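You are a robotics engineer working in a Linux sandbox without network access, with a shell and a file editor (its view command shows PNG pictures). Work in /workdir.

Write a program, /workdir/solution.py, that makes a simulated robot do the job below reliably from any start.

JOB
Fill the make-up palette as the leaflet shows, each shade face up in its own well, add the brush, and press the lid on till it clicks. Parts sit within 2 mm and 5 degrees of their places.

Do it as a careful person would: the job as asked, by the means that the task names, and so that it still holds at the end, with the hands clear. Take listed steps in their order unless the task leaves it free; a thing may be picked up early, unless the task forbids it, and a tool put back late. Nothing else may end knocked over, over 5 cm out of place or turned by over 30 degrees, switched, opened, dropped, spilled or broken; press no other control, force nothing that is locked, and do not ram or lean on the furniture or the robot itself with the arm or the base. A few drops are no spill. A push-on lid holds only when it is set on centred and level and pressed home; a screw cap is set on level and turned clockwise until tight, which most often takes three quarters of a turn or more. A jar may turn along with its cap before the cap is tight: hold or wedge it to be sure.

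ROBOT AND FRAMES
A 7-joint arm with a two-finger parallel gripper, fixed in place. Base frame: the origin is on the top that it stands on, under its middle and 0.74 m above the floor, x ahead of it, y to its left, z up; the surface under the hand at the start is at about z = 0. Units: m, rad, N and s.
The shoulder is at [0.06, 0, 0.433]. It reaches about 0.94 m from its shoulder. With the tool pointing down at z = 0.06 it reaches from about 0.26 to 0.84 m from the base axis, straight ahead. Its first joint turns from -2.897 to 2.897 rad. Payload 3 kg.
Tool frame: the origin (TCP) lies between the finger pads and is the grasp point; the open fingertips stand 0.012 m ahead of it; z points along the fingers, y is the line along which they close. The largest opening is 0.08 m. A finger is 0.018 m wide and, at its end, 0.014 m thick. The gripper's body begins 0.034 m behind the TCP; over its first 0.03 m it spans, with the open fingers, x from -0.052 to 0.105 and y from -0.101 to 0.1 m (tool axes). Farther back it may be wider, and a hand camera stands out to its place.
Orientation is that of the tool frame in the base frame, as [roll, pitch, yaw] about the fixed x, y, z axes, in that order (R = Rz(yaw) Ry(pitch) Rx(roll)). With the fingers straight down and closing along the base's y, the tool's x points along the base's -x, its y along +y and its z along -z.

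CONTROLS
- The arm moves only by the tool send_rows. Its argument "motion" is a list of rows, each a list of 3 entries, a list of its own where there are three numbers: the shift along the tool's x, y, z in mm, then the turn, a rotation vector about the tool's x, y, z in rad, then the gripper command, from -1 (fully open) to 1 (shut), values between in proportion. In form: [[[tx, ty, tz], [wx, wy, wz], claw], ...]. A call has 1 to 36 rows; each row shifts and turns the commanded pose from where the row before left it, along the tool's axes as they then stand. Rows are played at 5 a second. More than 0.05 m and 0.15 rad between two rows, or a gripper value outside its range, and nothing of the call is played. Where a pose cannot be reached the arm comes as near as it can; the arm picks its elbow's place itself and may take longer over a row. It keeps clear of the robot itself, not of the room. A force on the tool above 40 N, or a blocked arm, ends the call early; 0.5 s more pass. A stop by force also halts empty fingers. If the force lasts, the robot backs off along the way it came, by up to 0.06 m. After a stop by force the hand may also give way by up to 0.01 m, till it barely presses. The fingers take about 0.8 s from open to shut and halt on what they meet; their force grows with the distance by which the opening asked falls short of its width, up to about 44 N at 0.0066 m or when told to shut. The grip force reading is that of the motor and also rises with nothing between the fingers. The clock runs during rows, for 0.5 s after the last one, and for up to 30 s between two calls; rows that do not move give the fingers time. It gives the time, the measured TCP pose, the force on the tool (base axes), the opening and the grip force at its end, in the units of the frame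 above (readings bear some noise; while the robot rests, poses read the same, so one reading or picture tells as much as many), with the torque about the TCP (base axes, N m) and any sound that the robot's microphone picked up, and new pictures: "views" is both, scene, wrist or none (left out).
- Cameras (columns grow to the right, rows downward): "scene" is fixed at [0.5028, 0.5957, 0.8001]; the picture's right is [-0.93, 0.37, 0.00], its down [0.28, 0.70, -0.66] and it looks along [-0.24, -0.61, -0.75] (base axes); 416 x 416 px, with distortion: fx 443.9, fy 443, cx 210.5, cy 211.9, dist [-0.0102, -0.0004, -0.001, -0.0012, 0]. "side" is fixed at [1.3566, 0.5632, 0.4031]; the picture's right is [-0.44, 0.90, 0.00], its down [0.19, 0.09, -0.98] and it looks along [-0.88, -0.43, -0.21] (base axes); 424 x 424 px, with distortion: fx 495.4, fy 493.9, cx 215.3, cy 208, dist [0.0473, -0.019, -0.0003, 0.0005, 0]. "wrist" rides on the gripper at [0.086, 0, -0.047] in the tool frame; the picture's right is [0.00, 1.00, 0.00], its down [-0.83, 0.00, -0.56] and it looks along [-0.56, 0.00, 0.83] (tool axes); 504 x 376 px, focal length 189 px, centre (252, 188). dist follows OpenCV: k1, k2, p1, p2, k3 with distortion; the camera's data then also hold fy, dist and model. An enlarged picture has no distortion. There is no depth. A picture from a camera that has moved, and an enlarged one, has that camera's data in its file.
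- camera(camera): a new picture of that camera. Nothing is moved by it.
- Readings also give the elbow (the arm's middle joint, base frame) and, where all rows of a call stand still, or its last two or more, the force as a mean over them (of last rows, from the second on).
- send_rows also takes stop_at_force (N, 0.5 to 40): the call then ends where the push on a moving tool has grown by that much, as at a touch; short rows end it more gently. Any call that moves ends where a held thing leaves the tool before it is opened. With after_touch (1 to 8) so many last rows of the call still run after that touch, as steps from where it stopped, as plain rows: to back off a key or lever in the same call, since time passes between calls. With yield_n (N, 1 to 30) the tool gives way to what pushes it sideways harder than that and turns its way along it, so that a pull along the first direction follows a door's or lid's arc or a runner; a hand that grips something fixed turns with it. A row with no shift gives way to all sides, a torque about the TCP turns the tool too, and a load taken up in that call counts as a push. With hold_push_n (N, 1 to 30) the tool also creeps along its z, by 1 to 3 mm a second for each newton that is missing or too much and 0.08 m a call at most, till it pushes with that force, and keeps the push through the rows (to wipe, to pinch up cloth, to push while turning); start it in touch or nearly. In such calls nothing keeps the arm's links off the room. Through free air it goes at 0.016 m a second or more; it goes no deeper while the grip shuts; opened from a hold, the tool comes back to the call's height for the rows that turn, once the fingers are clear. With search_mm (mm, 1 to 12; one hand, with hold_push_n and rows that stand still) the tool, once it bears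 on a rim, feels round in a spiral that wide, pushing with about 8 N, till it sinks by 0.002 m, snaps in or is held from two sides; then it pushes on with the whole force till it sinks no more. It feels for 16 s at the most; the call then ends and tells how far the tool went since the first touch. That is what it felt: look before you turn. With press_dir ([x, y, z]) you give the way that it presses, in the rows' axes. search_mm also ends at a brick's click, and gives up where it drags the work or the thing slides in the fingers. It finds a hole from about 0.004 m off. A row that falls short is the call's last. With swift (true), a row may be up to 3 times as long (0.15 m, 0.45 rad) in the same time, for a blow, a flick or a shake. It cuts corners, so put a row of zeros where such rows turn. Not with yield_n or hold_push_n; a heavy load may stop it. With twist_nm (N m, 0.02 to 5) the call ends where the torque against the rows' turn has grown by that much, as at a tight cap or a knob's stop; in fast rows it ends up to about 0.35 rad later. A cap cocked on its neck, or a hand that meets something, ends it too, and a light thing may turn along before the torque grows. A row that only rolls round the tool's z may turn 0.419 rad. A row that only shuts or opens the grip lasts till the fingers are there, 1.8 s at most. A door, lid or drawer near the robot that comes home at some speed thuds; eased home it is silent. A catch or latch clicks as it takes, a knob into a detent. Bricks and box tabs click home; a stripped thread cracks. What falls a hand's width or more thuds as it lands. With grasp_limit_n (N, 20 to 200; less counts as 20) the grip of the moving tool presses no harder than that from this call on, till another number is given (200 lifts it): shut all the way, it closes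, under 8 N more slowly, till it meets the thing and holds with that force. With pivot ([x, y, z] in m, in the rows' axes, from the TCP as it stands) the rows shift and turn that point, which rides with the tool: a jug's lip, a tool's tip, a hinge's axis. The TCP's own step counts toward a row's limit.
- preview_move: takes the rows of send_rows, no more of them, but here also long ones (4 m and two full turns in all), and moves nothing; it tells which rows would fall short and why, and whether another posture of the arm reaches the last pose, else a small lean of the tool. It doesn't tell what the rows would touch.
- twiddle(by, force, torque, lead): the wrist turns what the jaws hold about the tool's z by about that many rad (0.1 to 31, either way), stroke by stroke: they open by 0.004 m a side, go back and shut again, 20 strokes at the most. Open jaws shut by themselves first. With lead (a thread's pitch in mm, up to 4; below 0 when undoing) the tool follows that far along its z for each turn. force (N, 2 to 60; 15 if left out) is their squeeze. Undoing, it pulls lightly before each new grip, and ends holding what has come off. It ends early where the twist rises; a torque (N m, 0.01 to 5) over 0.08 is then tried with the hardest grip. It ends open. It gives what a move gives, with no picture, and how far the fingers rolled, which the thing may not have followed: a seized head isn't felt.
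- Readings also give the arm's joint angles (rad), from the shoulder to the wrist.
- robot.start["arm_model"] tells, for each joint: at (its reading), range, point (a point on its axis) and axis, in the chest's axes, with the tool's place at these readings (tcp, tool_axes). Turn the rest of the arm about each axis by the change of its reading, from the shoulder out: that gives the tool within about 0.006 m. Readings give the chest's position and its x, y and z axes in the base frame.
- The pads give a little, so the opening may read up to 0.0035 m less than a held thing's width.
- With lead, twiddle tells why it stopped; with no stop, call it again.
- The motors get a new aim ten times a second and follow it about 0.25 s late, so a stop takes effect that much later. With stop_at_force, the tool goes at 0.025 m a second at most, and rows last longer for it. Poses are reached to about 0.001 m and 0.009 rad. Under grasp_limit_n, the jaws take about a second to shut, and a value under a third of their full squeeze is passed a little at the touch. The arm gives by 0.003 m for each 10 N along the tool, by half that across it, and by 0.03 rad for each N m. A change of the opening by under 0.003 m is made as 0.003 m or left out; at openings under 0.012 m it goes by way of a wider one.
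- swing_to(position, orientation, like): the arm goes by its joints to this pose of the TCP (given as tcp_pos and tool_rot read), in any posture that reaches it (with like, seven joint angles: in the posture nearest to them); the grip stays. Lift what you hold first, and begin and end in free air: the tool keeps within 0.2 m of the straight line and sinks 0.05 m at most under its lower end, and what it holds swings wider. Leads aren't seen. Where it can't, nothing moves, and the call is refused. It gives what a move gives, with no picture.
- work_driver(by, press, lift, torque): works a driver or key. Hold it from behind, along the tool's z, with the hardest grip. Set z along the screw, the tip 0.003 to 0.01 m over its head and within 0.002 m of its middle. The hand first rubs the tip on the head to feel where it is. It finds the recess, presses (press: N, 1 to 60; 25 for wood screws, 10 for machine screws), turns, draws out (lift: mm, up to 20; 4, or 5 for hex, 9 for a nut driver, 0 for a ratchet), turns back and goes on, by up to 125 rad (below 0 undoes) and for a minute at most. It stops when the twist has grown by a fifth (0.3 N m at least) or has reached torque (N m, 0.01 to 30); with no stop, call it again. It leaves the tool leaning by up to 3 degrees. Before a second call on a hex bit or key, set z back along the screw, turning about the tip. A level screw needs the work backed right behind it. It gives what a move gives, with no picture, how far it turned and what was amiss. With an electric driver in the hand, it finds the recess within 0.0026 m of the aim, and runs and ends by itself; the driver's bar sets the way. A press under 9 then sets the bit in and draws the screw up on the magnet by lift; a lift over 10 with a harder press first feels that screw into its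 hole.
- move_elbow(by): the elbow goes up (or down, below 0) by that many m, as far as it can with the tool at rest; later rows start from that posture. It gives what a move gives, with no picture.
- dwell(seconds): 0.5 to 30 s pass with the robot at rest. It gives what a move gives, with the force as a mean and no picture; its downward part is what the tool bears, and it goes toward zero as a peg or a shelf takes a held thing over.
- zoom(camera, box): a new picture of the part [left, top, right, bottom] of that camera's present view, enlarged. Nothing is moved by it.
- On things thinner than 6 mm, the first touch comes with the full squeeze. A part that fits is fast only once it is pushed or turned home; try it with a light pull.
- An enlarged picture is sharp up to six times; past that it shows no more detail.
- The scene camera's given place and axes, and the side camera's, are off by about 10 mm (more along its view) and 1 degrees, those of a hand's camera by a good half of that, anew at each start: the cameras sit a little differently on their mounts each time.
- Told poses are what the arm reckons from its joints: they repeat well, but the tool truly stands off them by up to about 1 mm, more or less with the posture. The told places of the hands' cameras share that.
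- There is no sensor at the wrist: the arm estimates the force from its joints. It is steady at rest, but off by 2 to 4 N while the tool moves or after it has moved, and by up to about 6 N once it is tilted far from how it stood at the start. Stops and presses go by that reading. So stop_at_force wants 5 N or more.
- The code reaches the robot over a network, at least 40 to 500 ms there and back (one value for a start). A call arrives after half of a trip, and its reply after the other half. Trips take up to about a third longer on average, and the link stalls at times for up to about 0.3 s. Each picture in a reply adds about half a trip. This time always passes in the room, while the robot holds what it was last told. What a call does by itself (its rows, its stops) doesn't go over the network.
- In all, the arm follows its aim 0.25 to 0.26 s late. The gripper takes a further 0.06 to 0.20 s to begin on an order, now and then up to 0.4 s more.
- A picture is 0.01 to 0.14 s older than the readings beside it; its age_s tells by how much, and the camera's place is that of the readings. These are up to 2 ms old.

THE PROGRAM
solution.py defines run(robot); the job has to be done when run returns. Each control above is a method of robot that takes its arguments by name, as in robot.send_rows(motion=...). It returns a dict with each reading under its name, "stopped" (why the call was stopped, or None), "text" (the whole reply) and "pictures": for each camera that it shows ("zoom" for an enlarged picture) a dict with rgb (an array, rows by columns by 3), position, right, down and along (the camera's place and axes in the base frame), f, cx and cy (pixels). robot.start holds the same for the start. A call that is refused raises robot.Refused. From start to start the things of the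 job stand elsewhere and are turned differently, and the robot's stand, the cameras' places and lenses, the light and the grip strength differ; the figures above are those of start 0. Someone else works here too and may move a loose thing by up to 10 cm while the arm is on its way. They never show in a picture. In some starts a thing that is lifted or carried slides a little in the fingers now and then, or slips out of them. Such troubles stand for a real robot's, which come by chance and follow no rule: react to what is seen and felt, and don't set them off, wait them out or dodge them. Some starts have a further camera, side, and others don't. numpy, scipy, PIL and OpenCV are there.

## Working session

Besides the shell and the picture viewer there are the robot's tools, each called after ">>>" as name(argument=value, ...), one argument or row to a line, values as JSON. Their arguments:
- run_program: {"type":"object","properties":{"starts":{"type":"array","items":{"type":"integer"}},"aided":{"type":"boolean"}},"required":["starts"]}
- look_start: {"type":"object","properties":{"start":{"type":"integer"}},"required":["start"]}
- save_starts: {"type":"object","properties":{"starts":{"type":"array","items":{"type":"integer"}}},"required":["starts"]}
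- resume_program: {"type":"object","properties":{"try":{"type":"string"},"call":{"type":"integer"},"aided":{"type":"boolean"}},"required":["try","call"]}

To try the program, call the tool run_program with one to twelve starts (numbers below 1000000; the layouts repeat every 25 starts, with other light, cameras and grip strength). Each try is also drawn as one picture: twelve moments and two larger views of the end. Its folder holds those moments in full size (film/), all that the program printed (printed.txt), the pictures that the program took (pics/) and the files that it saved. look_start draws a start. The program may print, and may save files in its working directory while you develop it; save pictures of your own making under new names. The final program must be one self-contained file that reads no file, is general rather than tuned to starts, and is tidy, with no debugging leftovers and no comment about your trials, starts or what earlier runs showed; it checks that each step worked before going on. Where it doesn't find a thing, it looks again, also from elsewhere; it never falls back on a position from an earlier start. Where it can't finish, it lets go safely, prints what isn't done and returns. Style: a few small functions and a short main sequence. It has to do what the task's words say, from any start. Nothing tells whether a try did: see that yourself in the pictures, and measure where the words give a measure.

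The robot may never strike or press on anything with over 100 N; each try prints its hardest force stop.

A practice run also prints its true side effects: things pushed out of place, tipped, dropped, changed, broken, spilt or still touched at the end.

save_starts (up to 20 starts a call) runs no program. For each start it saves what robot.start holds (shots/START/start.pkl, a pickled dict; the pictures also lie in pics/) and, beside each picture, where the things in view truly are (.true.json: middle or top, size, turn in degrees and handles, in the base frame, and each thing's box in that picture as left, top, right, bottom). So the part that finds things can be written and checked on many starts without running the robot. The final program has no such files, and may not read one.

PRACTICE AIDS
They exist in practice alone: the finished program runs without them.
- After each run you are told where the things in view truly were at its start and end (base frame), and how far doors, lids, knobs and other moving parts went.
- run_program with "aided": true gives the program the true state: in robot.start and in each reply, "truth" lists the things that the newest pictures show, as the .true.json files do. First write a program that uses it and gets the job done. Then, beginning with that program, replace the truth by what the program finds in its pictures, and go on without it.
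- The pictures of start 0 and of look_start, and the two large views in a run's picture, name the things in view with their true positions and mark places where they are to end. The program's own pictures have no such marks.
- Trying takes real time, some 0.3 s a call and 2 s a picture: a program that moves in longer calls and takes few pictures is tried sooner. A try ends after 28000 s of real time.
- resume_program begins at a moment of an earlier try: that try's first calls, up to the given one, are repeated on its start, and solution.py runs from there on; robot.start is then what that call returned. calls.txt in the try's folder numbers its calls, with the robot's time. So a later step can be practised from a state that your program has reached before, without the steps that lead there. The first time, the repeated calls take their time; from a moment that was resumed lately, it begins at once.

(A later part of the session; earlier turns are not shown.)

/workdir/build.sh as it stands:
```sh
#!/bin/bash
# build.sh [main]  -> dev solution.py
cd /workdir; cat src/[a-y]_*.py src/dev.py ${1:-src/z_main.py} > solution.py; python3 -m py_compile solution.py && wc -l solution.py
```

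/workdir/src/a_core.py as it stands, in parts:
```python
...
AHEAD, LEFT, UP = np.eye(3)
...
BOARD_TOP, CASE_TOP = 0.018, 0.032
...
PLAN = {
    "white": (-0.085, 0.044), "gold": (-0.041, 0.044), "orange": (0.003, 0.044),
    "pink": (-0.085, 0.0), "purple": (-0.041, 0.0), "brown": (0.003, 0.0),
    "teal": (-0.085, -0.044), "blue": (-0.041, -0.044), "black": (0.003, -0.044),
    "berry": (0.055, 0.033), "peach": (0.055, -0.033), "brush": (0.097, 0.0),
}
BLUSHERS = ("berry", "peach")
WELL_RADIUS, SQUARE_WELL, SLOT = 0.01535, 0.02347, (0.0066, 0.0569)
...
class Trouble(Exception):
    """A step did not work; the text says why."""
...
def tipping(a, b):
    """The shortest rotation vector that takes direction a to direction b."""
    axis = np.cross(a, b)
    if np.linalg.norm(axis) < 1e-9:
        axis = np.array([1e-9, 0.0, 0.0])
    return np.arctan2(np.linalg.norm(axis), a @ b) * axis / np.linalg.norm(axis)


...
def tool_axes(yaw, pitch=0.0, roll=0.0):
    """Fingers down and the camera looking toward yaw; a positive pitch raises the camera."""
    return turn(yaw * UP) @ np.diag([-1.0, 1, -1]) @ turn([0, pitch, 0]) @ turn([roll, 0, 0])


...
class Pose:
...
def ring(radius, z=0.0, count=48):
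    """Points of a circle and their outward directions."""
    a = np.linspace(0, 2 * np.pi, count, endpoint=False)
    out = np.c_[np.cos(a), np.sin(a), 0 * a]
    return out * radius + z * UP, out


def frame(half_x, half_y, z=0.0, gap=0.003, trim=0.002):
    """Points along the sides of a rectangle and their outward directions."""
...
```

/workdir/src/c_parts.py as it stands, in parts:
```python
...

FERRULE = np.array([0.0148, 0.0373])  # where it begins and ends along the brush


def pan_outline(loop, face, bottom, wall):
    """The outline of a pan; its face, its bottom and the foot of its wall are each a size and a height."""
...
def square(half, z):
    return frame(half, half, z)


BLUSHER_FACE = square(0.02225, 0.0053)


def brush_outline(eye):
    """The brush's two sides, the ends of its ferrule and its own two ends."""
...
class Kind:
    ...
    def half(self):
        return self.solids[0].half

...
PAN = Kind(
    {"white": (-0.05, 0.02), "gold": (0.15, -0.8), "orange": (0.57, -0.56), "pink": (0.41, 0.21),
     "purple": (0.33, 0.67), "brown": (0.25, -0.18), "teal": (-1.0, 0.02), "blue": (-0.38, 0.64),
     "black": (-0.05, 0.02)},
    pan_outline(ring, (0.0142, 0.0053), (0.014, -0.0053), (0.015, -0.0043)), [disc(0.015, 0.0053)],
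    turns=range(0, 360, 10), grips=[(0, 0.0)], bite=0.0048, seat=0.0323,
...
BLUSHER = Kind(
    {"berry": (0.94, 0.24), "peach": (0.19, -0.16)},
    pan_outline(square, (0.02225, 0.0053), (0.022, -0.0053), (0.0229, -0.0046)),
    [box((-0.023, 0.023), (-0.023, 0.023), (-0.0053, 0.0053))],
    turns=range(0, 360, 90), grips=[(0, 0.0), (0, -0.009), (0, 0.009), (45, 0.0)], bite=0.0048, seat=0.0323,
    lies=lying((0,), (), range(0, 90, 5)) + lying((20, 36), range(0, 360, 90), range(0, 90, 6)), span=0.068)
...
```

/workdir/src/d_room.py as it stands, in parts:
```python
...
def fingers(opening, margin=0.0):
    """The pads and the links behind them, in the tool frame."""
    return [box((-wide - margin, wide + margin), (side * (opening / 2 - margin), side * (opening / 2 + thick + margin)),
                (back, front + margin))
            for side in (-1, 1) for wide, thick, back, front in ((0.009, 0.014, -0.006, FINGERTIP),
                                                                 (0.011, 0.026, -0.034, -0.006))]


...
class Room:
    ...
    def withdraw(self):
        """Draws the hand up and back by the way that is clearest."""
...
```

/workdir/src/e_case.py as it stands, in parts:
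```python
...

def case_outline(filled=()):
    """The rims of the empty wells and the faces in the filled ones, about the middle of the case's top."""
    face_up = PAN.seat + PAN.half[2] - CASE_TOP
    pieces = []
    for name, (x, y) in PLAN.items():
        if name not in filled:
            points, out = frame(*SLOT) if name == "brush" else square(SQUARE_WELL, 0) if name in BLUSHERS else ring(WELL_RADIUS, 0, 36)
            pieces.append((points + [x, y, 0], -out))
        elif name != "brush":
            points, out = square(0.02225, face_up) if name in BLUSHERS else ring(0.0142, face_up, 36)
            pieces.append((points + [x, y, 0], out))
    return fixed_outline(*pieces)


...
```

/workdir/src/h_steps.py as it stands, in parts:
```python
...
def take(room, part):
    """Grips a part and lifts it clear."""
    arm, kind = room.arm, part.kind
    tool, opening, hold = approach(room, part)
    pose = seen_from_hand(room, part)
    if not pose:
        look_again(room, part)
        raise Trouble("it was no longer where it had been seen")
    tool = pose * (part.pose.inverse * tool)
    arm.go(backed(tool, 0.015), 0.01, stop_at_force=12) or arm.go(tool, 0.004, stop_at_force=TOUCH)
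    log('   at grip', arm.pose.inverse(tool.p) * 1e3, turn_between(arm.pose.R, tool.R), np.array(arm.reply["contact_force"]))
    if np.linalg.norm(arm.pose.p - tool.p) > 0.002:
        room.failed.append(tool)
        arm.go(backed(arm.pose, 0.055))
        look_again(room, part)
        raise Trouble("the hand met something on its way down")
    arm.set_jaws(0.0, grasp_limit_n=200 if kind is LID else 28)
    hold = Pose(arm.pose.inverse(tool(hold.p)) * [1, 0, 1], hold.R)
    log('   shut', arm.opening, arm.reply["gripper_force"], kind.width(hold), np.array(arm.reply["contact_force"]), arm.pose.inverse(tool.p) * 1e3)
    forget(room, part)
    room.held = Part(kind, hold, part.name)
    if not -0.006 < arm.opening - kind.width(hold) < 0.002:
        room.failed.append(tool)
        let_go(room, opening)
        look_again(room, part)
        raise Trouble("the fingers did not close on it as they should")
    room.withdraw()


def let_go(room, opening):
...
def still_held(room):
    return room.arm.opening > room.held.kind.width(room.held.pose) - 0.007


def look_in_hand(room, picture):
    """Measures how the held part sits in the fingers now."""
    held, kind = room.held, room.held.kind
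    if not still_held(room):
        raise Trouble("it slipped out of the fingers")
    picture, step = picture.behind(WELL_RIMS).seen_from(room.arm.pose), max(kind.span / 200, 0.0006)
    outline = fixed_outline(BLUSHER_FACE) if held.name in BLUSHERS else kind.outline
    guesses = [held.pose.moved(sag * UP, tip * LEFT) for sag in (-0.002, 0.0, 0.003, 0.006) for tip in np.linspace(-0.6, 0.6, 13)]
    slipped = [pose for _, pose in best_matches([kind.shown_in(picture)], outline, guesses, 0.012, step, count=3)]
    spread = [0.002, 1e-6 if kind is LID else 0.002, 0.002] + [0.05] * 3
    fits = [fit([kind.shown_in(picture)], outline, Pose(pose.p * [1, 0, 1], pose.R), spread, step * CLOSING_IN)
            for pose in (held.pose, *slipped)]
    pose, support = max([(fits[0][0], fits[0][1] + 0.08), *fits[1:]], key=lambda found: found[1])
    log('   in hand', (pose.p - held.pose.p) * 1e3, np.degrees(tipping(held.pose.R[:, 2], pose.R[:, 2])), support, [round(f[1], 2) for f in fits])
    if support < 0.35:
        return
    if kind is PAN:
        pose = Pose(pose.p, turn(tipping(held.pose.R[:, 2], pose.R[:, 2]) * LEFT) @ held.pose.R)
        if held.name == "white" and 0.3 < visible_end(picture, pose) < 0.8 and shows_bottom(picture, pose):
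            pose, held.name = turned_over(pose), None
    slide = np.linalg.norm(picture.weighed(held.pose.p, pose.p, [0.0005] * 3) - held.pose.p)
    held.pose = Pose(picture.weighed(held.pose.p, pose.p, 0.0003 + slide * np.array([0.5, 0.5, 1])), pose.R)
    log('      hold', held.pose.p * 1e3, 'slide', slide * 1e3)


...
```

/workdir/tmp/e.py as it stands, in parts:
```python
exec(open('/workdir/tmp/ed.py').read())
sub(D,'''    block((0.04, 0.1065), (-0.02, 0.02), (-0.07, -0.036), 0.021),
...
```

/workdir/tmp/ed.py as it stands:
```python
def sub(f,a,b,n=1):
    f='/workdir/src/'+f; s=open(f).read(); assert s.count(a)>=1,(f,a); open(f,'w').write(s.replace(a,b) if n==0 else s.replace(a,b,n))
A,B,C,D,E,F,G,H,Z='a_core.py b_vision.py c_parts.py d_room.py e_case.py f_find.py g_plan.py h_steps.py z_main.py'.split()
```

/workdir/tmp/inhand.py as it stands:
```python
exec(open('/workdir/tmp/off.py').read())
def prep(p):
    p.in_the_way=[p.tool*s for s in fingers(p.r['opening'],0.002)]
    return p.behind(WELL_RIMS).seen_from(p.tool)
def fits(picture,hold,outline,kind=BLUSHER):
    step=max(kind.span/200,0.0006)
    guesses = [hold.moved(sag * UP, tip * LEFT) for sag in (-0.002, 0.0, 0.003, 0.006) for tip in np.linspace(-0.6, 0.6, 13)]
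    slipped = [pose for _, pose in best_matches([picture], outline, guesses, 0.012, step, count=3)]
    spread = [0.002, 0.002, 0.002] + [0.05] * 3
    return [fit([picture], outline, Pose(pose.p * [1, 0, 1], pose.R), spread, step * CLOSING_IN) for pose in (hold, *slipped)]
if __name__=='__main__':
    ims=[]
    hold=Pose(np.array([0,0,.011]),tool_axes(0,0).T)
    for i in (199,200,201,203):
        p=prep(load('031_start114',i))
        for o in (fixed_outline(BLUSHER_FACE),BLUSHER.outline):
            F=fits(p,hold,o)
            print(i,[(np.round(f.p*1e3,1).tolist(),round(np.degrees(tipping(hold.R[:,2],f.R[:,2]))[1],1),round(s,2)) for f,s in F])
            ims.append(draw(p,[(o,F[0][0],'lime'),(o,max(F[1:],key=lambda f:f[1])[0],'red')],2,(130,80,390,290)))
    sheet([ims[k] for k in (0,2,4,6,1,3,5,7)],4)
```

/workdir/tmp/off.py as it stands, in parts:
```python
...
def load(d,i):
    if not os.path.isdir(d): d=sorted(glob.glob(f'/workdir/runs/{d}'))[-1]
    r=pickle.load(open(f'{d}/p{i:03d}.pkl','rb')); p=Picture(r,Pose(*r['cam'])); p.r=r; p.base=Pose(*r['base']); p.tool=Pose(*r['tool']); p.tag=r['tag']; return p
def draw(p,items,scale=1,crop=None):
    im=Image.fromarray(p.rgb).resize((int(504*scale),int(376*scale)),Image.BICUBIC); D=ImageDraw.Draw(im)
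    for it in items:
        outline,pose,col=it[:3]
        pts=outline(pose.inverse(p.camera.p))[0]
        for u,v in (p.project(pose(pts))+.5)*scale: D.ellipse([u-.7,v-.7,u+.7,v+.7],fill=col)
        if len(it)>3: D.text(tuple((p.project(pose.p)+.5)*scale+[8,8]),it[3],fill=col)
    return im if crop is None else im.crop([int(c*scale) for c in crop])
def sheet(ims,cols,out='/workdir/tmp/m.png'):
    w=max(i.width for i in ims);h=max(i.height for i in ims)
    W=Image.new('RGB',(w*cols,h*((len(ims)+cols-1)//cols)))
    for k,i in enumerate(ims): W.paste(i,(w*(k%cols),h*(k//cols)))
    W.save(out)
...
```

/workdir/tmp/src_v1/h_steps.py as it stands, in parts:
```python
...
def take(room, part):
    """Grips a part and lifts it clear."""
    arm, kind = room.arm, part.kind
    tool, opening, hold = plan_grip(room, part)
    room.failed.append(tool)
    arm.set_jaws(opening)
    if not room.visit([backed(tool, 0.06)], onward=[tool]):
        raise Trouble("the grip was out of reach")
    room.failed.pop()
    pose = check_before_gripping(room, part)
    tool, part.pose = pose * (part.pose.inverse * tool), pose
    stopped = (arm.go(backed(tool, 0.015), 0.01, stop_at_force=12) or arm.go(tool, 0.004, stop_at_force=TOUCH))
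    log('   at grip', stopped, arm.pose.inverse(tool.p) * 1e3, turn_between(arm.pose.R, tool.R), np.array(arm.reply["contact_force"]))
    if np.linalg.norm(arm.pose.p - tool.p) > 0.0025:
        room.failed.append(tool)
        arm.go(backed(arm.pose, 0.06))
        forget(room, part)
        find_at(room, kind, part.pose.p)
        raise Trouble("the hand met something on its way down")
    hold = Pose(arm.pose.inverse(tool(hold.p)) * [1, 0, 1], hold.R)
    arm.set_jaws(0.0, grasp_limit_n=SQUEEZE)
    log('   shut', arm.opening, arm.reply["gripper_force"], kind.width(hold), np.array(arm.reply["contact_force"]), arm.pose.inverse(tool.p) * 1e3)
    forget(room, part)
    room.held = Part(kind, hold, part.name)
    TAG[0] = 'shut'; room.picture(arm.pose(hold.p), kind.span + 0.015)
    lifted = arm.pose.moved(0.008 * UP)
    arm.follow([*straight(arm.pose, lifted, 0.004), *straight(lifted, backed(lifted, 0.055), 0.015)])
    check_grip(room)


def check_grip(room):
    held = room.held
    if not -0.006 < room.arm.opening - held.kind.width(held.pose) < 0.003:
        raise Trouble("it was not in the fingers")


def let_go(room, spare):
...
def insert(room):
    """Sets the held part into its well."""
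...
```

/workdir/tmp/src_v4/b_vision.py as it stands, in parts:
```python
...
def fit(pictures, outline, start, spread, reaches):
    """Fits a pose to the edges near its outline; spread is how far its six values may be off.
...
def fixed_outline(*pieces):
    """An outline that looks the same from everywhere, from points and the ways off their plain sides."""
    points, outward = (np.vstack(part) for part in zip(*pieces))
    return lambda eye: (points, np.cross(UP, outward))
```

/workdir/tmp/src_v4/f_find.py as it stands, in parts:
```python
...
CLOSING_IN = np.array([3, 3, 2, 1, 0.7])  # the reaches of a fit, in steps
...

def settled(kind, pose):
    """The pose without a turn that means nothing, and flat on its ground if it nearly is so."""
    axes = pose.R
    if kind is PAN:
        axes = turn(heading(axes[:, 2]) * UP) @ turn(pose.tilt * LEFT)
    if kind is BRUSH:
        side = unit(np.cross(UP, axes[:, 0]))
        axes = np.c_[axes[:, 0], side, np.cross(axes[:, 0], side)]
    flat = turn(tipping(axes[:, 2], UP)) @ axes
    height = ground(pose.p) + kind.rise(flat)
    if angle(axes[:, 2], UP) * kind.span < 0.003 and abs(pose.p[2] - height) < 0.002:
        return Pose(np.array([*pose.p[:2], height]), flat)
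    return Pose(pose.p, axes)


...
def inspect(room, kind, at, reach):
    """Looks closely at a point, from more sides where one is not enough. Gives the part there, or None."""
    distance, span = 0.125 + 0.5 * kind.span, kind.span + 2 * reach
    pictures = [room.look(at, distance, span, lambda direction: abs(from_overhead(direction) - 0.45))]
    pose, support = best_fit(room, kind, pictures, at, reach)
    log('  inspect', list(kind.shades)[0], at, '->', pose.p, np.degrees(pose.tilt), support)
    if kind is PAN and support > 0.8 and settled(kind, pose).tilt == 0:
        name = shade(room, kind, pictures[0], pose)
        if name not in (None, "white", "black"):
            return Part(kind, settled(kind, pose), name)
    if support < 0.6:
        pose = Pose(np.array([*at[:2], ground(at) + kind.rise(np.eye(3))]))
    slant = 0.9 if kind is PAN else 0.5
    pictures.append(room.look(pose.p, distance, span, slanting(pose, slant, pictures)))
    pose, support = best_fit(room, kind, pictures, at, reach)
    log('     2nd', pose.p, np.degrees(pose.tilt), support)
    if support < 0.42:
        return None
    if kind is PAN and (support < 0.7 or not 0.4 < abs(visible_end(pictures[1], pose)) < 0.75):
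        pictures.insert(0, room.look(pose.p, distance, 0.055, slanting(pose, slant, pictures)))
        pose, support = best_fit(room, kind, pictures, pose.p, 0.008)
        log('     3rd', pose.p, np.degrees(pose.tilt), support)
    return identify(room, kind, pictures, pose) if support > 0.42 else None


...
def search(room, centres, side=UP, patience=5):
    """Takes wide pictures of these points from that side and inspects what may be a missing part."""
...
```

```bash
cd /workdir && cp -r src tmp/src_v5 && cat > tmp/e1.py <<'EOF'
exec(open('/workdir/tmp/ed.py').read())
sub(E,'''def case_outline(filled=()):
    """The rims of the empty wells and the faces in the filled ones, about the middle of the case's top."""
    face_up = PAN.seat + PAN.half[2] - CASE_TOP
    pieces = []
    for name, (x, y) in PLAN.items():
        if name not in filled:
            points, out = frame(*SLOT) if name == "brush" else square(SQUARE_WELL, 0) if name in BLUSHERS else ring(WELL_RADIUS, 0, 36)
            pieces.append((points + [x, y, 0], -out))
        elif name != "brush":
            points, out = square(0.02225, face_up) if name in BLUSHERS else ring(0.0142, face_up, 36)
            pieces.append((points + [x, y, 0], out))
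    return fixed_outline(*pieces)
''','''def rim(name):
    """The rim of a part's empty place, about the middle of the case's top."""
    if name == "brush":
        points, out = frame(*SLOT)
    else:
        points, out = square(SQUARE_WELL, 0) if name in BLUSHERS else ring(WELL_RADIUS, 0, 36)
    return points + [*PLAN[name], 0], -out


def seated_face(name):
    """The edge of a pan's face in its well, about the middle of the case's top."""
    points, out = square(*BLUSHER_FACE) if name in BLUSHERS else ring(*PAN_FACE, 36)
    return points + [*PLAN[name], PAN.seat - CASE_TOP], out


def case_outline(filled=()):
    return fixed_outline(*[rim(name) for name in PLAN if name not in filled],
                         *[seated_face(name) for name in filled if name != "brush"])
''')
sub(C,'''BLUSHER_FACE = square(0.02225, 0.0053)


''','')
sub(C,'''FERRULE = np.array([0.0148, 0.0373])  # where it begins and ends along the brush
''','''FERRULE = np.array([0.0148, 0.0373])  # where it begins and ends along the brush
PAN_FACE, BLUSHER_FACE = (0.0142, 0.0053), (0.02225, 0.0053)  # half the width, and the height over the middle
''')
sub(C,'pan_outline(ring, (0.0142, 0.0053),','pan_outline(ring, PAN_FACE,')
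sub(C,'pan_outline(square, (0.02225, 0.0053),','pan_outline(square, BLUSHER_FACE,')
sub(F,'''def settled(kind, pose):''','''def is_empty_well(room, pictures, at):
    """Whether the pictures show the whole rim of a well at this point."""
    name = min(PLAN, key=lambda name: np.linalg.norm(at[:2] - PLAN[name]))
    if np.linalg.norm(at[:2] - PLAN[name]) > 0.012:
        return False
    top, spread = room.case_shift * Pose(CASE_TOP * UP), [0.001, 0.001, 0.0005] + [1e-6] * 3
    support = fit(pictures, fixed_outline(rim(name)), top, spread, 0.0007 * CLOSING_IN)[1]
    log('   empty well?', name, support)
    return support > 0.75


def settled(kind, pose):''')
sub(F,'''    if support < 0.42:
        return None
''','''    if support < 0.42 or is_empty_well(room, pictures, pose.p):
        return None
''')
sub(H,'''    outline = fixed_outline(BLUSHER_FACE) if held.name in BLUSHERS else kind.outline
''','''    outline = kind.outline
''')
sub(H,'''    if support < 0.35:
        return
''','''    if support < 0.35:
        return
    if held.name in BLUSHERS:  # Its foot is easily taken for the rim of its well, so its face has the last word.
        pose, _ = fit([picture], fixed_outline(square(*BLUSHER_FACE)), pose, spread, step * CLOSING_IN[2:])
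''')
sub(H,'''        raise Trouble("the fingers did not close on it as they should")
    room.withdraw()
''','''        raise Trouble("the fingers did not close on it as they should")
    room.withdraw()
    check_grip(room)
''')
sub(H,'''def look_in_hand(room, picture):''','''def check_grip(room):
    if not still_held(room):
        raise Trouble("it slipped out of the fingers")


def look_in_hand(room, picture):''')
sub(H,'''    held, kind = room.held, room.held.kind
    if not still_held(room):
        raise Trouble("it slipped out of the fingers")
''','''    check_grip(room)
    held, kind = room.held, room.held.kind
''')
EOF
python3 tmp/e1.py && ./build.sh && cat > tmp/t2.py <<'EOF'
exec(open('/workdir/tmp/off.py').read())
import re
log=lambda *a:None
def sup(pics,name):
    top, spread = Pose(CASE_TOP * UP), [0.001, 0.001, 0.0005] + [1e-6] * 3
    return fit(pics, fixed_outline(rim(name)), top, spread, 0.0007 * CLOSING_IN)[1]
def L(run,i):
    p=load(run,i); p.in_the_way=[p.tool*s for s in fingers(p.r['opening'],0.002)]; return p
for ids in ((110,111),(113,114),(155,156),(158,159)):
    P=[L('031_start114',i) for i in ids]
    print(ids,{n:round(sup(P,n),2) for n in ('peach','berry','black','brown','brush')})
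# filled wells, seen in the check picture and the confirm pictures
for d in sorted(glob.glob('/workdir/runs/031*')):
    lines=open(d+'/log.txt').read().split('\n')
    i=[int(re.search(r'pic (\d+)',l)[1]) for l in lines if re.search(r'\[pic \d+\] check',l)][0]
    p=L(d,i); print(d[-12:],[round(sup([p],n),2) for n in PLAN], 'empty', [round(sup([L(d,3),L(d,4)],n),2) for n in ('white','purple','peach','brush')])
EOF
python3 tmp/t2.py | sed 's/np.float64//g'
```

```text
1757 solution.py
(110, 111) {'peach': (0.98), 'berry': (0.97), 'black': (0.33), 'brown': (0.29), 'brush': (0.96)}
(113, 114) {'peach': (0.89), 'berry': (0.87), 'black': (0.37), 'brown': (0.27), 'brush': (0.99)}
(155, 156) {'peach': (0.99), 'berry': (0.98), 'black': (0.28), 'brown': (0.26), 'brush': (0.97)}
(158, 159) {'peach': (0.96), 'berry': (0.97), 'black': (0.51), 'brown': (0.26), 'brush': (0.87)}
031_start108 [(0.32), (0.35), (0.4), (0.47), (0.78), (0.5), (0.53), (0.48), (0.58), (0.51), (0.6), (0.84)] empty [(0.23), (0.29), (0.29), (0.13)]
031_start112 [(0.37), (0.54), (0.63), (0.41), (0.6), (0.61), (0.53), (0.64), (0.68), (0.73), (0.5), (0.96)] empty [(0.33), (0.4), (0.4), (0.43)]
031_start114 [(0.58), (0.49), (0.52), (0.54), (0.74), (0.57), (0.58), (0.52), (0.6), (0.84), (0.63), (0.78)] empty [(0.16), (0.16), (0.36), (0.14)]
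031_start115 [(0.59), (0.63), (0.77), (0.58), (0.64), (0.42), (0.56), (0.55), (0.6), (0.76), (0.61), (0.95)] empty [(0.85), (0.87), (0.93), (0.96)]
031_start116 [(0.22), (0.54), (0.59), (0.46), (0.78), (0.59), (0.42), (0.5), (0.67), (0.64), (0.7), (0.88)] empty [(0.21), (0.13), (0.16), (0.8)]
031_start117 [(0.68), (0.9), (0.62), 0.0, (0.67), (0.6), (0.72), (0.72), (0.77), (0.85), (0.72), (0.99)] empty [(0.27), (0.24), (0.4), (0.65)]
031_start118 [(0.62), (0.69), (0.61), (0.65), (0.62), (0.65), (0.56), (0.63), (0.51), (0.63), (0.64), (0.96)] empty [(0.2), (0.29), (0.55), (0.69)]
031_start119 [(0.44), (0.7), (0.62), (0.5), (0.54), (0.7), (0.73), (0.66), (0.52), (0.69), (0.63), (0.72)] empty [(0.64), (0.63), (0.4), (0.59)]
031_start120 [(0.48), (0.59), (0.46), (0.55), (0.64), (0.65), (0.55), (0.67), (0.47), (0.86), (0.63), (0.92)] empty [(0.26), (0.23), (0.44), (0.42)]
031_start121 [(0.45), (0.55), (0.54), (0.59), (0.56), (0.55), (0.59), (0.54), (0.49), (0.49), (0.67), (0.7)] empty [(0.16), (0.14), (0.21), (0.75)]
031_start123 [(0.62), (0.86), (0.75), (0.58), (0.76), (0.7), (0.74), (0.7), (0.68), (0.76), (0.81), (0.96)] empty [(0.25), (0.22), (0.31), (0.49)]
031_start128 [(0.37), (0.76), (0.63), (0.53), (0.52), (0.53), (0.5), (0.63), (0.58), (0.74), (0.78), (0.8)] empty [(0.27), (0.23), (0.37), (0.71)]
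```

```bash
cd /workdir && cat > tmp/e2.py <<'EOF'
exec(open('/workdir/tmp/ed.py').read())
sub(F,'''def is_empty_well(room, pictures, at):
    """Whether the pictures show the whole rim of a well at this point."""''','''def is_empty_well(room, pictures, at, doubt):
    """Whether the pictures bear out the whole rim of a well at this point, and better than doubt."""''')
sub(F,'return support > 0.75\n','return support > max(0.8, doubt)\n')
sub(F,'is_empty_well(room, pictures, pose.p):','is_empty_well(room, pictures, pose.p, doubt=support + 0.15):')
EOF
python3 tmp/e2.py; ./build.sh; cat > tmp/t3.py <<'EOF'
# all in-hand blusher pictures: old (face only) against new (whole outline, then face)
import sys; sys.path.insert(0,'/workdir/tmp')
exec(open('/workdir/tmp/inhand.py').read().split("if __name__")[0])
import re
face=fixed_outline(square(*BLUSHER_FACE))
def choose(F): return max([(F[0][0],F[0][1]+.08),*F[1:]],key=lambda f:f[1])
for d in sorted(glob.glob('/workdir/runs/031*')+glob.glob('/workdir/runs/026*')):
    hold=None
    for l in open(d+'/log.txt'):
        m=re.search(r'plan (berry|peach) cost \S+ slant (\S+) hold (\[.*?\])',l)
        if m: slant_,hp=float(m[2]),np.array(eval(m[3]))/1e3; hold=None; fresh=True
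        elif 'plan ' in l: fresh=False
        m=re.search(r'\[pic (\d+)\] (\w+)',l)
        if m: i,tag=int(m[1]),m[2]
        if 'in hand' in l and tag in BLUSHERS and fresh:
            p=prep(load(d,i))
            if hold is None:
                c=[Pose(hp,tool_axes(0,np.radians(s*slant_)).T) for s in (1,-1)]
                hold=max(c,key=lambda h:fit([p],BLUSHER.outline,h,[.002]*3+[.05]*3,.0006*CLOSING_IN)[1])
            a,sa=choose(fits(p,hold,face)); b,sb=choose(fits(p,hold,BLUSHER.outline))
            b2,sb2=fit([p],face,b,[.002]*3+[.05]*3,.0006*CLOSING_IN[2:])
            f=lambda q:f"{np.round((q.p-hold.p)*1e3,1)} {np.degrees(tipping(hold.R[:,2],q.R[:,2]))[1]:5.1f}"
            if max(np.linalg.norm(q.p-hold.p) for q in (a,b2))>0.002 or np.linalg.norm(a.p-b2.p)>0.0007: print(d[-12:],i,tag,'old',f(a),round(sa,2),'| whole',f(b),round(sb,2),'| new',f(b2),round(sb2,2))
            else: print('.',end='')
EOF
python3 tmp/t3.py
```

```text
1757 solution.py
......026_start105 85 peach old [-1.5 -0.6 -0.6]  -0.9 1.03 | whole [-0.2 -0.6 -0.9]  -1.8 0.93 | new [-0.5 -0.6 -0.8]  -1.7 0.89
...026_start106 99 peach old [-0.6  1.  -0.3]  -0.0 1.02 | whole [-3.3  0.3  1.9]  -5.8 0.85 | new [-3.7 -0.3  2.2]  -6.9 0.79
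026_start106 100 peach old [-1.1  0.8 -0.2]   0.0 0.88 | whole [-3.4  0.1  1.5]  -4.3 0.79 | new [-3.5 -0.1  1.6]  -5.0 0.75
..............026_start111 94 peach old [-1.9 -0.6  0. ]  -0.8 0.96 | whole [-2.3 -0.6  0.2]  -0.8 0.98 | new [-2.5 -0.5  0.4]  -0.9 0.86
026_start111 95 peach old [-2.5 -0.4 -0.2]  -0.6 0.92 | whole [-2.5 -0.4 -0.2]  -0.6 0.92 | new [-3.2 -0.2  0.3]  -0.9 0.87
..026_start113 90 peach old [-2.3 -0.6  1.7]  -1.1 0.9 | whole [-1.  -0.5  0.9]  -0.0 0.77 | new [-2.2 -0.2  1.7]  -1.5 0.68
026_start113 91 peach old [-2.1 -1.   1.5]  -1.5 0.95 | whole [-2.  -1.   1.5]  -1.5 0.94 | new [-2.1 -1.   1.5]  -1.6 0.87
../026_start27 93 peach old [2.4 0.  3. ]   8.0 0.99 | whole [-0.3 -0.2  0.4]  -1.6 0.97 | new [-0.4 -0.1  0.4]  -1.6 0.93
/026_start27 94 peach old [-0.4 -0.3  0.3]  -1.3 1.02 | whole [-3.   0.   2.2]  -1.5 0.94 | new [-2.1 -0.6  1.6]  -1.5 0.89
/026_start27 95 peach old [ 0.3  1.2 -0.3]  -1.4 1.02 | whole [ 0.3  1.5 -0.3]  -1.4 0.93 | new [-0.8  1.4  0.4]  -1.5 0.83
..../026_start47 85 peach old [-0.7  0.5  0.6]   0.4 0.85 | whole [-2.5 -0.1  1.7]  -3.7 0.7 | new [-2.1  0.1  1.4]  -2.9 0.66
/026_start47 86 peach old [-0.3  0.9  0.3]  -0.3 0.99 | whole [-4.4  2.3  3.4]  -8.9 0.77 | new [-4.3  2.3  3.3]  -8.8 0.67
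../026_start49 88 berry old [ 2.2 -0.   0.2]   4.3 1.0 | whole [ 2.1 -0.   0.2]   4.3 1.01 | new [2.3 0.  0.1]   4.5 0.92
/026_start49 89 berry old [ 1.9  0.4 -0.1]   4.4 1.02 | whole [ 1.9  0.4 -0.1]   4.4 1.03 | new [ 2.1  0.4 -0.2]   4.6 0.94
./026_start49 93 peach old [ 8.4 -0.3 -1. ]  -8.8 0.76 | whole [ 0.2 -0.3  0.4]  -0.8 0.95 | new [ 0.4 -0.3  0.3]  -0.9 0.9
.031_start108 76 berry old [ 1.1 -0.6  0.5]  -0.4 0.96 | whole [ 1.9 -0.7 -0. ]  -0.1 0.97 | new [ 1.9 -0.6 -0.1]  -0.1 0.9
.031_start108 80 peach old [0.2 0.9 0.5]   1.1 1.02 | whole [-1.7  0.   7.7]  12.8 0.9 | new [-1.6  0.   7.7]  12.8 0.98
031_start108 81 peach old [0.1 0.1 0.9]   1.9 0.86 | whole [ 4.1  0.1 -2.1]   2.4 0.91 | new [ 4.5  0.  -2.4]   2.5 0.79
031_start108 82 peach old [0.4 0.1 0.4]   1.7 0.94 | whole [-1.7  0.   7.6]  12.8 0.84 | new [-1.7  0.   7.6]  12.7 0.92
.........031_start114 192 peach old [-2.1  0.9  2.8]  -1.1 0.91 | whole [-2.1  0.9  2.7]  -1.1 0.91 | new [-2.4  0.9  3. ]  -1.4 0.88
031_start114 193 peach old [-2.2  0.3  2. ]   0.3 0.77 | whole [-0.6  0.5  1. ]   1.8 0.72 | new [-2.2  0.3  2.1]   0.2 0.69
031_start114 194 peach old [-0.6  0.1  1.3]  -3.0 0.92 | whole [-0.6  0.1  1.3]  -3.0 0.92 | new [-2.4  0.2  2.5]  -5.4 0.84
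031_start114 195 peach old [-1.5  0.6  2.7]  -5.9 0.86 | whole [-1.8  0.7  2.8]  -6.3 0.76 | new [-2.6  0.6  3.4]  -7.5 0.83
.031_start114 200 peach old [-3.5  0.5  6.2] -16.9 0.81 | whole [-0.3  0.7 -0.4]   0.0 0.64 | new [-0.3  0.8 -0.4]  -0.0 0.54
031_start114 201 peach old [-0.7  0.9  0.3]   0.2 0.96 | whole [0.5 1.  0.1]  -0.9 0.99 | new [0.5 1.  0.1]  -0.9 0.88
031_start114 202 peach old [-0.8  0.2  0.1]   0.3 0.98 | whole [ 0.3  0.4 -0.1]  -1.0 1.03 | new [ 0.5  0.4 -0.2]  -0.9 0.97
.031_start114 204 peach old [-1.5  0.1 -0.4]   1.1 0.86 | whole [ 0.2 -0.  -0.7]  -0.7 0.96 | new [-0.3  0.2 -0.8]  -0.3 0.55
031_start114 208 peach old [-1.5  0.2  1.2]   0.3 0.98 | whole [-0.4  0.3  1. ]  -1.0 1.02 | new [-0.3  0.3  1. ]  -1.1 0.92
...031_start115 106 peach old [ 0.  -0.  -0.2]   2.1 0.98 | whole [0.9 0.  0.2]  -0.1 0.97 | new [ 1.2 -0.2  0. ]   0.0 0.96
031_start115 107 peach old [-2.  -0.6  0.7]   0.4 0.99 | whole [-2.  -0.6  0.7]   0.4 0.99 | new [-2.2 -0.6  0.8]   0.4 0.91
..031_start116 83 peach old [-4.3 -0.1  5. ]  -2.9 0.81 | whole [-1.6 -0.2  3.6]   0.0 0.94 | new [-2.  -0.2  3.7]  -0.4 0.84
031_start116 84 peach old [-3.2 -0.9  4.3]   0.1 0.65 | whole [ 0.8 -1.3  2.2]   4.0 0.76 | new [ 0.7 -1.3  2.2]   3.8 0.66
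031_start116 85 peach old [-1.5 -0.6  3.8]  -0.8 0.85 | whole [-1.5 -0.6  3.8]  -0.5 0.89 | new [-1.5 -0.6  3.8]  -0.6 0.85
031_start116 86 peach old [-2.  -0.5  3.5]  -2.0 0.78 | whole [-2.  -0.5  3.7]  -1.4 0.97 | new [-2.2 -0.5  3.8]  -1.6 0.91
031_start117 89 berry old [0.3 0.9 2.1]  -4.7 0.96 | whole [0.5 0.9 2. ]  -4.6 0.92 | new [0.4 0.9 2.1]  -4.6 0.95
031_start117 90 berry old [0.3 0.2 2.4]  -4.6 0.94 | whole [0.7 0.1 2.1]  -4.4 0.91 | new [0.3 0.2 2.3]  -4.5 0.94
031_start117 91 berry old [0.4 0.  2.3]  -4.5 0.97 | whole [0.7 0.1 2.1]  -4.4 0.91 | new [0.4 0.  2.3]  -4.5 0.97
..031_start117 99 peach old [0.1 0.2 1.6]  -1.7 0.91 | whole [11.9  0.2  8.6]  -1.1 0.58 | new [11.9  0.2  9. ]   1.1 0.61
.......031_start119 118 peach old [0.2 0.  0.1]  -0.4 0.94 | whole [-3.1  1.   2.4]  -6.2 0.83 | new [-2.5  0.8  2.1]  -5.2 0.7
...................
```

```bash
cd /workdir && cat > tmp/t4.py <<'EOF'
import glob,re,numpy as np
for d in sorted(glob.glob('/workdir/runs/031*')+glob.glob('/workdir/runs/02[4-6]*')):
    for l in open(d+'/log.txt'):
        m=re.search(r'\[pic (\d+)\] (\w+)',l)
        if m: i,tag=int(m[1]),m[2]
        m=re.search(r'in hand (\[.*?\]) (\[.*?\]) (\S+) (\[.*\])',l)
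        if m:
            s=eval(m[4]); 
            if max(s[1:])>s[0]+0.08: print(d[-12:],i,tag,np.round(eval(m[1]),1),np.round(eval(m[2]),1),[float(v) for v in s])
EOF
python3 tmp/t4.py
```

```text
/024_start12 90 peach [8.5 0.5 1.7] [-0.8 34.1 -0.2] [0.3, 0.3, 0.34, 0.42]
/024_start12 91 peach [ 7.8 -1.4  4.8] [ 0.2 28.7 -0.5] [0.4, 0.59, 0.44, 0.46]
/024_start19 79 teal [-1.  -0.3  1.1] [0.  0.6 0. ] [0.76, 0.76, 0.24, 0.86]
/024_start20 39 white [-0.9 -0.7  2.1] [-0.1  0.5  0.2] [0.28, 0.95, 0.28, 0.34]
/024_start22 168 brush [0.2 0.1 0.6] [ 0.  -0.8  0. ] [0.84, 0.64, 0.64, 0.92]
/024_start23 39 white [-2.7  1.   6.8] [-3.6  5.3  2.5] [0.42, 0.75, 0.41, 0.41]
/024_start23 144 peach [0.5 0.2 0.3] [-0.6 -0.  -0.3] [0.52, 0.63, 0.82, 0.69]
/025_start33 60 purple [0.1 0.1 1. ] [0.1 0.5 0. ] [0.87, 0.99, 0.87, 0.21]
/025_start33 90 peach [0.2 0.2 0.1] [  1.1 -13.8   0.6] [0.71, 0.69, 0.68, 0.81]
/025_start33 91 peach [-0.1  0.1  0.1] [-0.7 -2.4 -0.7] [0.66, 0.67, 0.75, 0.43]
026_start106 100 peach [ 5.4  0.7 -1.2] [ -1.  -13.   -0.8] [0.58, 0.37, 0.61, 0.67]
026_start107 89 peach [-5.   1.   3.8] [ 1.6 -1.4  1.2] [0.67, 0.81, 0.66, 0.51]
026_start111 125 lid [-1.1  0.   7.4] [0.2 0.6 0. ] [0.61, 0.7, 0.7, 0.7]
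/026_start27 94 peach [-2.3 -0.4  6.4] [-0.2  9.6  0.2] [0.86, 0.67, 0.66, 0.96]
/026_start47 86 peach [-5.7 -1.4  4.6] [-1.2 -9.7 -0.8] [0.55, 0.6, 0.68, 0.39]
/026_start49 48 white [-4.  -0.1  4.7] [-0.5 -2.9  0. ] [0.35, 0.61, 0.48, 0.27]
031_start108 81 peach [-6.   0.4  0.1] [ 0.5 10.   0. ] [0.73, 0.7, 0.74, 0.86]
031_start108 82 peach [-8.2 -0.5  6.3] [-0.4 -1.9  0.2] [0.54, 0.9, 0.82, 0.87]
031_start112 128 lid [-15.   -0.    8.3] [2.8 0.1 0. ] [0.19, 0.46, 0.16, 0.16]
031_start114 200 peach [ 2.8 -0.6  1.9] [ -0.2 -10.4  -0.1] [0.55, 0.76, 0.37, 0.45]
031_start114 203 peach [6.1 1.4 7.8] [-0.  17.  -0.4] [0.42, 0.57, 0.65, 0.57]
031_start114 204 peach [ 4.1 -2.4  3.8] [ 0.7 34.2 -1. ] [0.29, 0.69, 0.7, 0.71]
031_start116 45 gold [-0.4 -0.4  0.8] [-1.2  0.1  0. ] [0.7, 0.78, 0.17, 0.31]
031_start116 83 peach [-4.5 -0.1  5.1] [ 1.1 -2.7  0.5] [0.43, 0.81, 0.6, 0.76]
031_start116 94 lid [-0.6  0.   4.3] [0.5 0.1 0. ] [0.45, 0.56, 0.47, 0.21]
031_start116 95 lid [-0.6 -0.1  0.6] [-0.  -0.4 -0. ] [0.44, 0.33, 0.34, 0.55]
031_start117 89 berry [4.2 0.3 5.6] [ 0.6 13.1  0. ] [0.61, 0.71, 0.8, 0.63]
031_start117 90 berry [-2.5 -0.3  2.9] [-0.6 27.2  0.4] [0.5, 0.73, 0.79, 0.61]
031_start117 99 peach [-0.4  0.2  2.1] [-0.4 -1.7 -0.2] [0.78, 0.69, 0.83, 0.91]
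```

```bash
cd /workdir && cat > tmp/t3.py <<'EOF'
import sys; sys.path.insert(0,'/workdir/tmp')
exec(open('/workdir/tmp/inhand.py').read().split("if __name__")[0])
import re
face=fixed_outline(square(*BLUSHER_FACE))
def red(p):
    o=copy(p); o.smooth=np.maximum(20+100*np.log((p.smooth[...,0:1]+8)/(p.smooth[...,2:]+8)),0); return o
def choose(F): return max([(F[0][0],F[0][1]+.08),*F[1:]],key=lambda f:f[1])
ims=[];D=[]
for d in sorted(glob.glob('/workdir/runs/031*')+glob.glob('/workdir/runs/02[4-6]*')):
    hold=None
    for l in open(d+'/log.txt'):
        m=re.search(r'plan (berry|peach) cost \S+ slant (\S+) hold (\[.*?\])',l)
        if m: slant_,hp=float(m[2]),np.array(eval(m[3]))/1e3; hold=None; fresh=True
        elif 'plan ' in l: fresh=False
        m=re.search(r'\[pic (\d+)\] (\w+)',l)
        if m: i,tag=int(m[1]),m[2]
        if 'in hand' in l and tag in BLUSHERS and fresh:
            p=prep(load(d,i))
            if hold is None:
                c=[Pose(hp,tool_axes(0,np.radians(s*slant_)).T) for s in (1,-1)]
                hold=max(c,key=lambda h:fit([red(p)],face,h,[.002]*3+[.05]*3,.0006*CLOSING_IN)[1])
            D.append((d,i,tag,hold.p,hold.R))
            a,sa=choose(fits(p,hold,face)); F=fits(red(p),hold,face); b,sb=choose(F)
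            b2,sb2=fit([p],face,b,[.002]*3+[.05]*3,.0006*CLOSING_IN[2:])
            f=lambda q:f"{np.round((q.p-hold.p)*1e3,1)} {np.degrees(tipping(hold.R[:,2],q.R[:,2]))[1]:5.1f}"
            if max(np.linalg.norm(q.p-hold.p) for q in (a,b2))>0.003 or np.linalg.norm(a.p-b2.p)>0.0015:
                print(d[-12:],i,tag,'old',f(a),round(sa,2),'| red',f(b),[round(float(s),2) for _,s in F],'| new',f(b2),round(sb2,2))
                im=draw(p,[(face,a,'red'),(face,b2,'lime')],1.2,(130,70,390,330)); ImageDraw.Draw(im).text((2,2),f'{d[-12:]} {i}',fill='yellow'); ims.append(im)
pickle.dump(D,open('/workdir/tmp/blush.pkl','wb'))
print(len(D)); sheet(ims[:30],6)
EOF
python3 tmp/t3.py
```

```text
/024_start12 90 peach old [6.2 0.8 4.1]  33.3 0.55 | red [-5.2  0.4  4.2]  19.4 [0.23, 0.37, 0.45, 0.38] | new [-5.1  0.4  4. ]  19.6 0.43
/024_start12 91 peach old [-2.7  0.8 -0.3]   3.8 0.51 | red [0.6 0.5 5.5]  32.0 [0.25, 0.41, 0.43, 0.42] | new [0.5 0.8 5.2]  32.4 0.4
/024_start12 92 peach old [-2.5  1.   0.6]   5.5 0.55 | red [8.6 1.1 2.4]  40.8 [0.3, 0.38, 0.31, 0.42] | new [8.7 1.2 2.6]  42.0 0.34
/025_start33 95 peach old [ 8.5  0.3 -1.9]  -9.6 0.8 | red [ 1.4  0.2 -1.6]  -0.3 [0.86, 0.7, 0.31, 0.31] | new [ 1.2  0.3 -1.4]  -0.8 0.95
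/026_start27 93 peach old [2.4 0.  3. ]   8.0 0.99 | red [-0.3  0.7 -0.2]  -1.0 [0.89, 0.94, 0.93, 0.96] | new [ 1.1  1.4 -0.7]  -1.4 0.83
/026_start27 94 peach old [-0.4 -0.3  0.3]  -1.3 1.02 | red [ 0.7 -0.   3.2]   7.7 [0.86, 0.91, 0.94, 0.97] | new [ 1.2 -0.   3.8]   8.0 0.96
/026_start27 95 peach old [ 0.3  1.2 -0.3]  -1.4 1.02 | red [-0.4  0.2 -0.5]  -1.2 [0.83, 0.82, 0.8, 0.82] | new [ 3.6  1.  -2.8]  -1.1 0.88
/026_start49 93 peach old [ 8.4 -0.3 -1. ]  -8.8 0.76 | red [ 1.3 -0.1 -0.3]  -0.1 [0.95, 0.67, 0.7, 0.67] | new [ 0.1 -0.3  0.3]  -0.4 0.71
031_start108 80 peach old [0.2 0.9 0.5]   1.1 1.02 | red [-0.7 -0.   5.9]  12.3 [0.86, 0.96, 0.96, 0.95] | new [-0.2 -0.   6.6]  12.8 0.98
031_start108 82 peach old [0.4 0.1 0.4]   1.7 0.94 | red [-1.2 -0.   6. ]  12.3 [0.82, 0.92, 0.92, 0.9] | new [-0.7 -0.   6.7]  12.7 0.92
031_start114 192 peach old [-2.1  0.9  2.8]  -1.1 0.91 | red [-1.7  1.   2.5]  -0.2 [0.92, 0.72, 0.62, 0.62] | new [-2.4  0.9  2.9]  -1.4 0.85
031_start114 193 peach old [-2.2  0.3  2. ]   0.3 0.77 | red [-1.9  0.5  2.4]  -0.4 [0.88, 0.88, 0.64, 0.87] | new [-3.2  0.5  2.7]  -0.8 0.71
031_start114 194 peach old [-0.6  0.1  1.3]  -3.0 0.92 | red [-1.9  0.2  2.1]  -4.8 [0.93, 0.48, 0.51, 0.67] | new [-2.8  0.2  2.8]  -6.0 0.87
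031_start114 195 peach old [-1.5  0.6  2.7]  -5.9 0.86 | red [-1.7  0.5  2.8]  -5.2 [0.91, 0.93, 0.71, 0.93] | new [-2.6  0.6  3.4]  -7.4 0.83
031_start114 200 peach old [-3.5  0.5  6.2] -16.9 0.81 | red [ 0.7  0.5 -1. ]  -0.2 [0.89, 0.89, 0.78, 0.62] | new [-0.3  0.7 -0.4]   0.0 0.54
031_start116 83 peach old [-4.3 -0.1  5. ]  -2.9 0.81 | red [-1.3  0.   3.1]   0.4 [0.81, 0.74, 0.83, 0.57] | new [-1.9 -0.2  3.7]  -0.3 0.85
031_start116 84 peach old [-3.2 -0.9  4.3]   0.1 0.65 | red [-1.2 -0.8  3.9]   0.8 [0.82, 0.79, 0.83, 0.83] | new [-1.7 -0.9  3.5]   1.7 0.71
031_start116 85 peach old [-1.5 -0.6  3.8]  -0.8 0.85 | red [-1.1 -0.5  3.4]   0.2 [0.65, 0.77, 0.79, 0.79] | new [-1.6 -0.5  3.9]  -0.9 0.85
031_start116 86 peach old [-2.  -0.5  3.5]  -2.0 0.78 | red [-1.6 -0.4  3.3]  -0.7 [0.89, 0.52, 0.9, 0.79] | new [-2.2 -0.5  3.8]  -1.6 0.9
174
```

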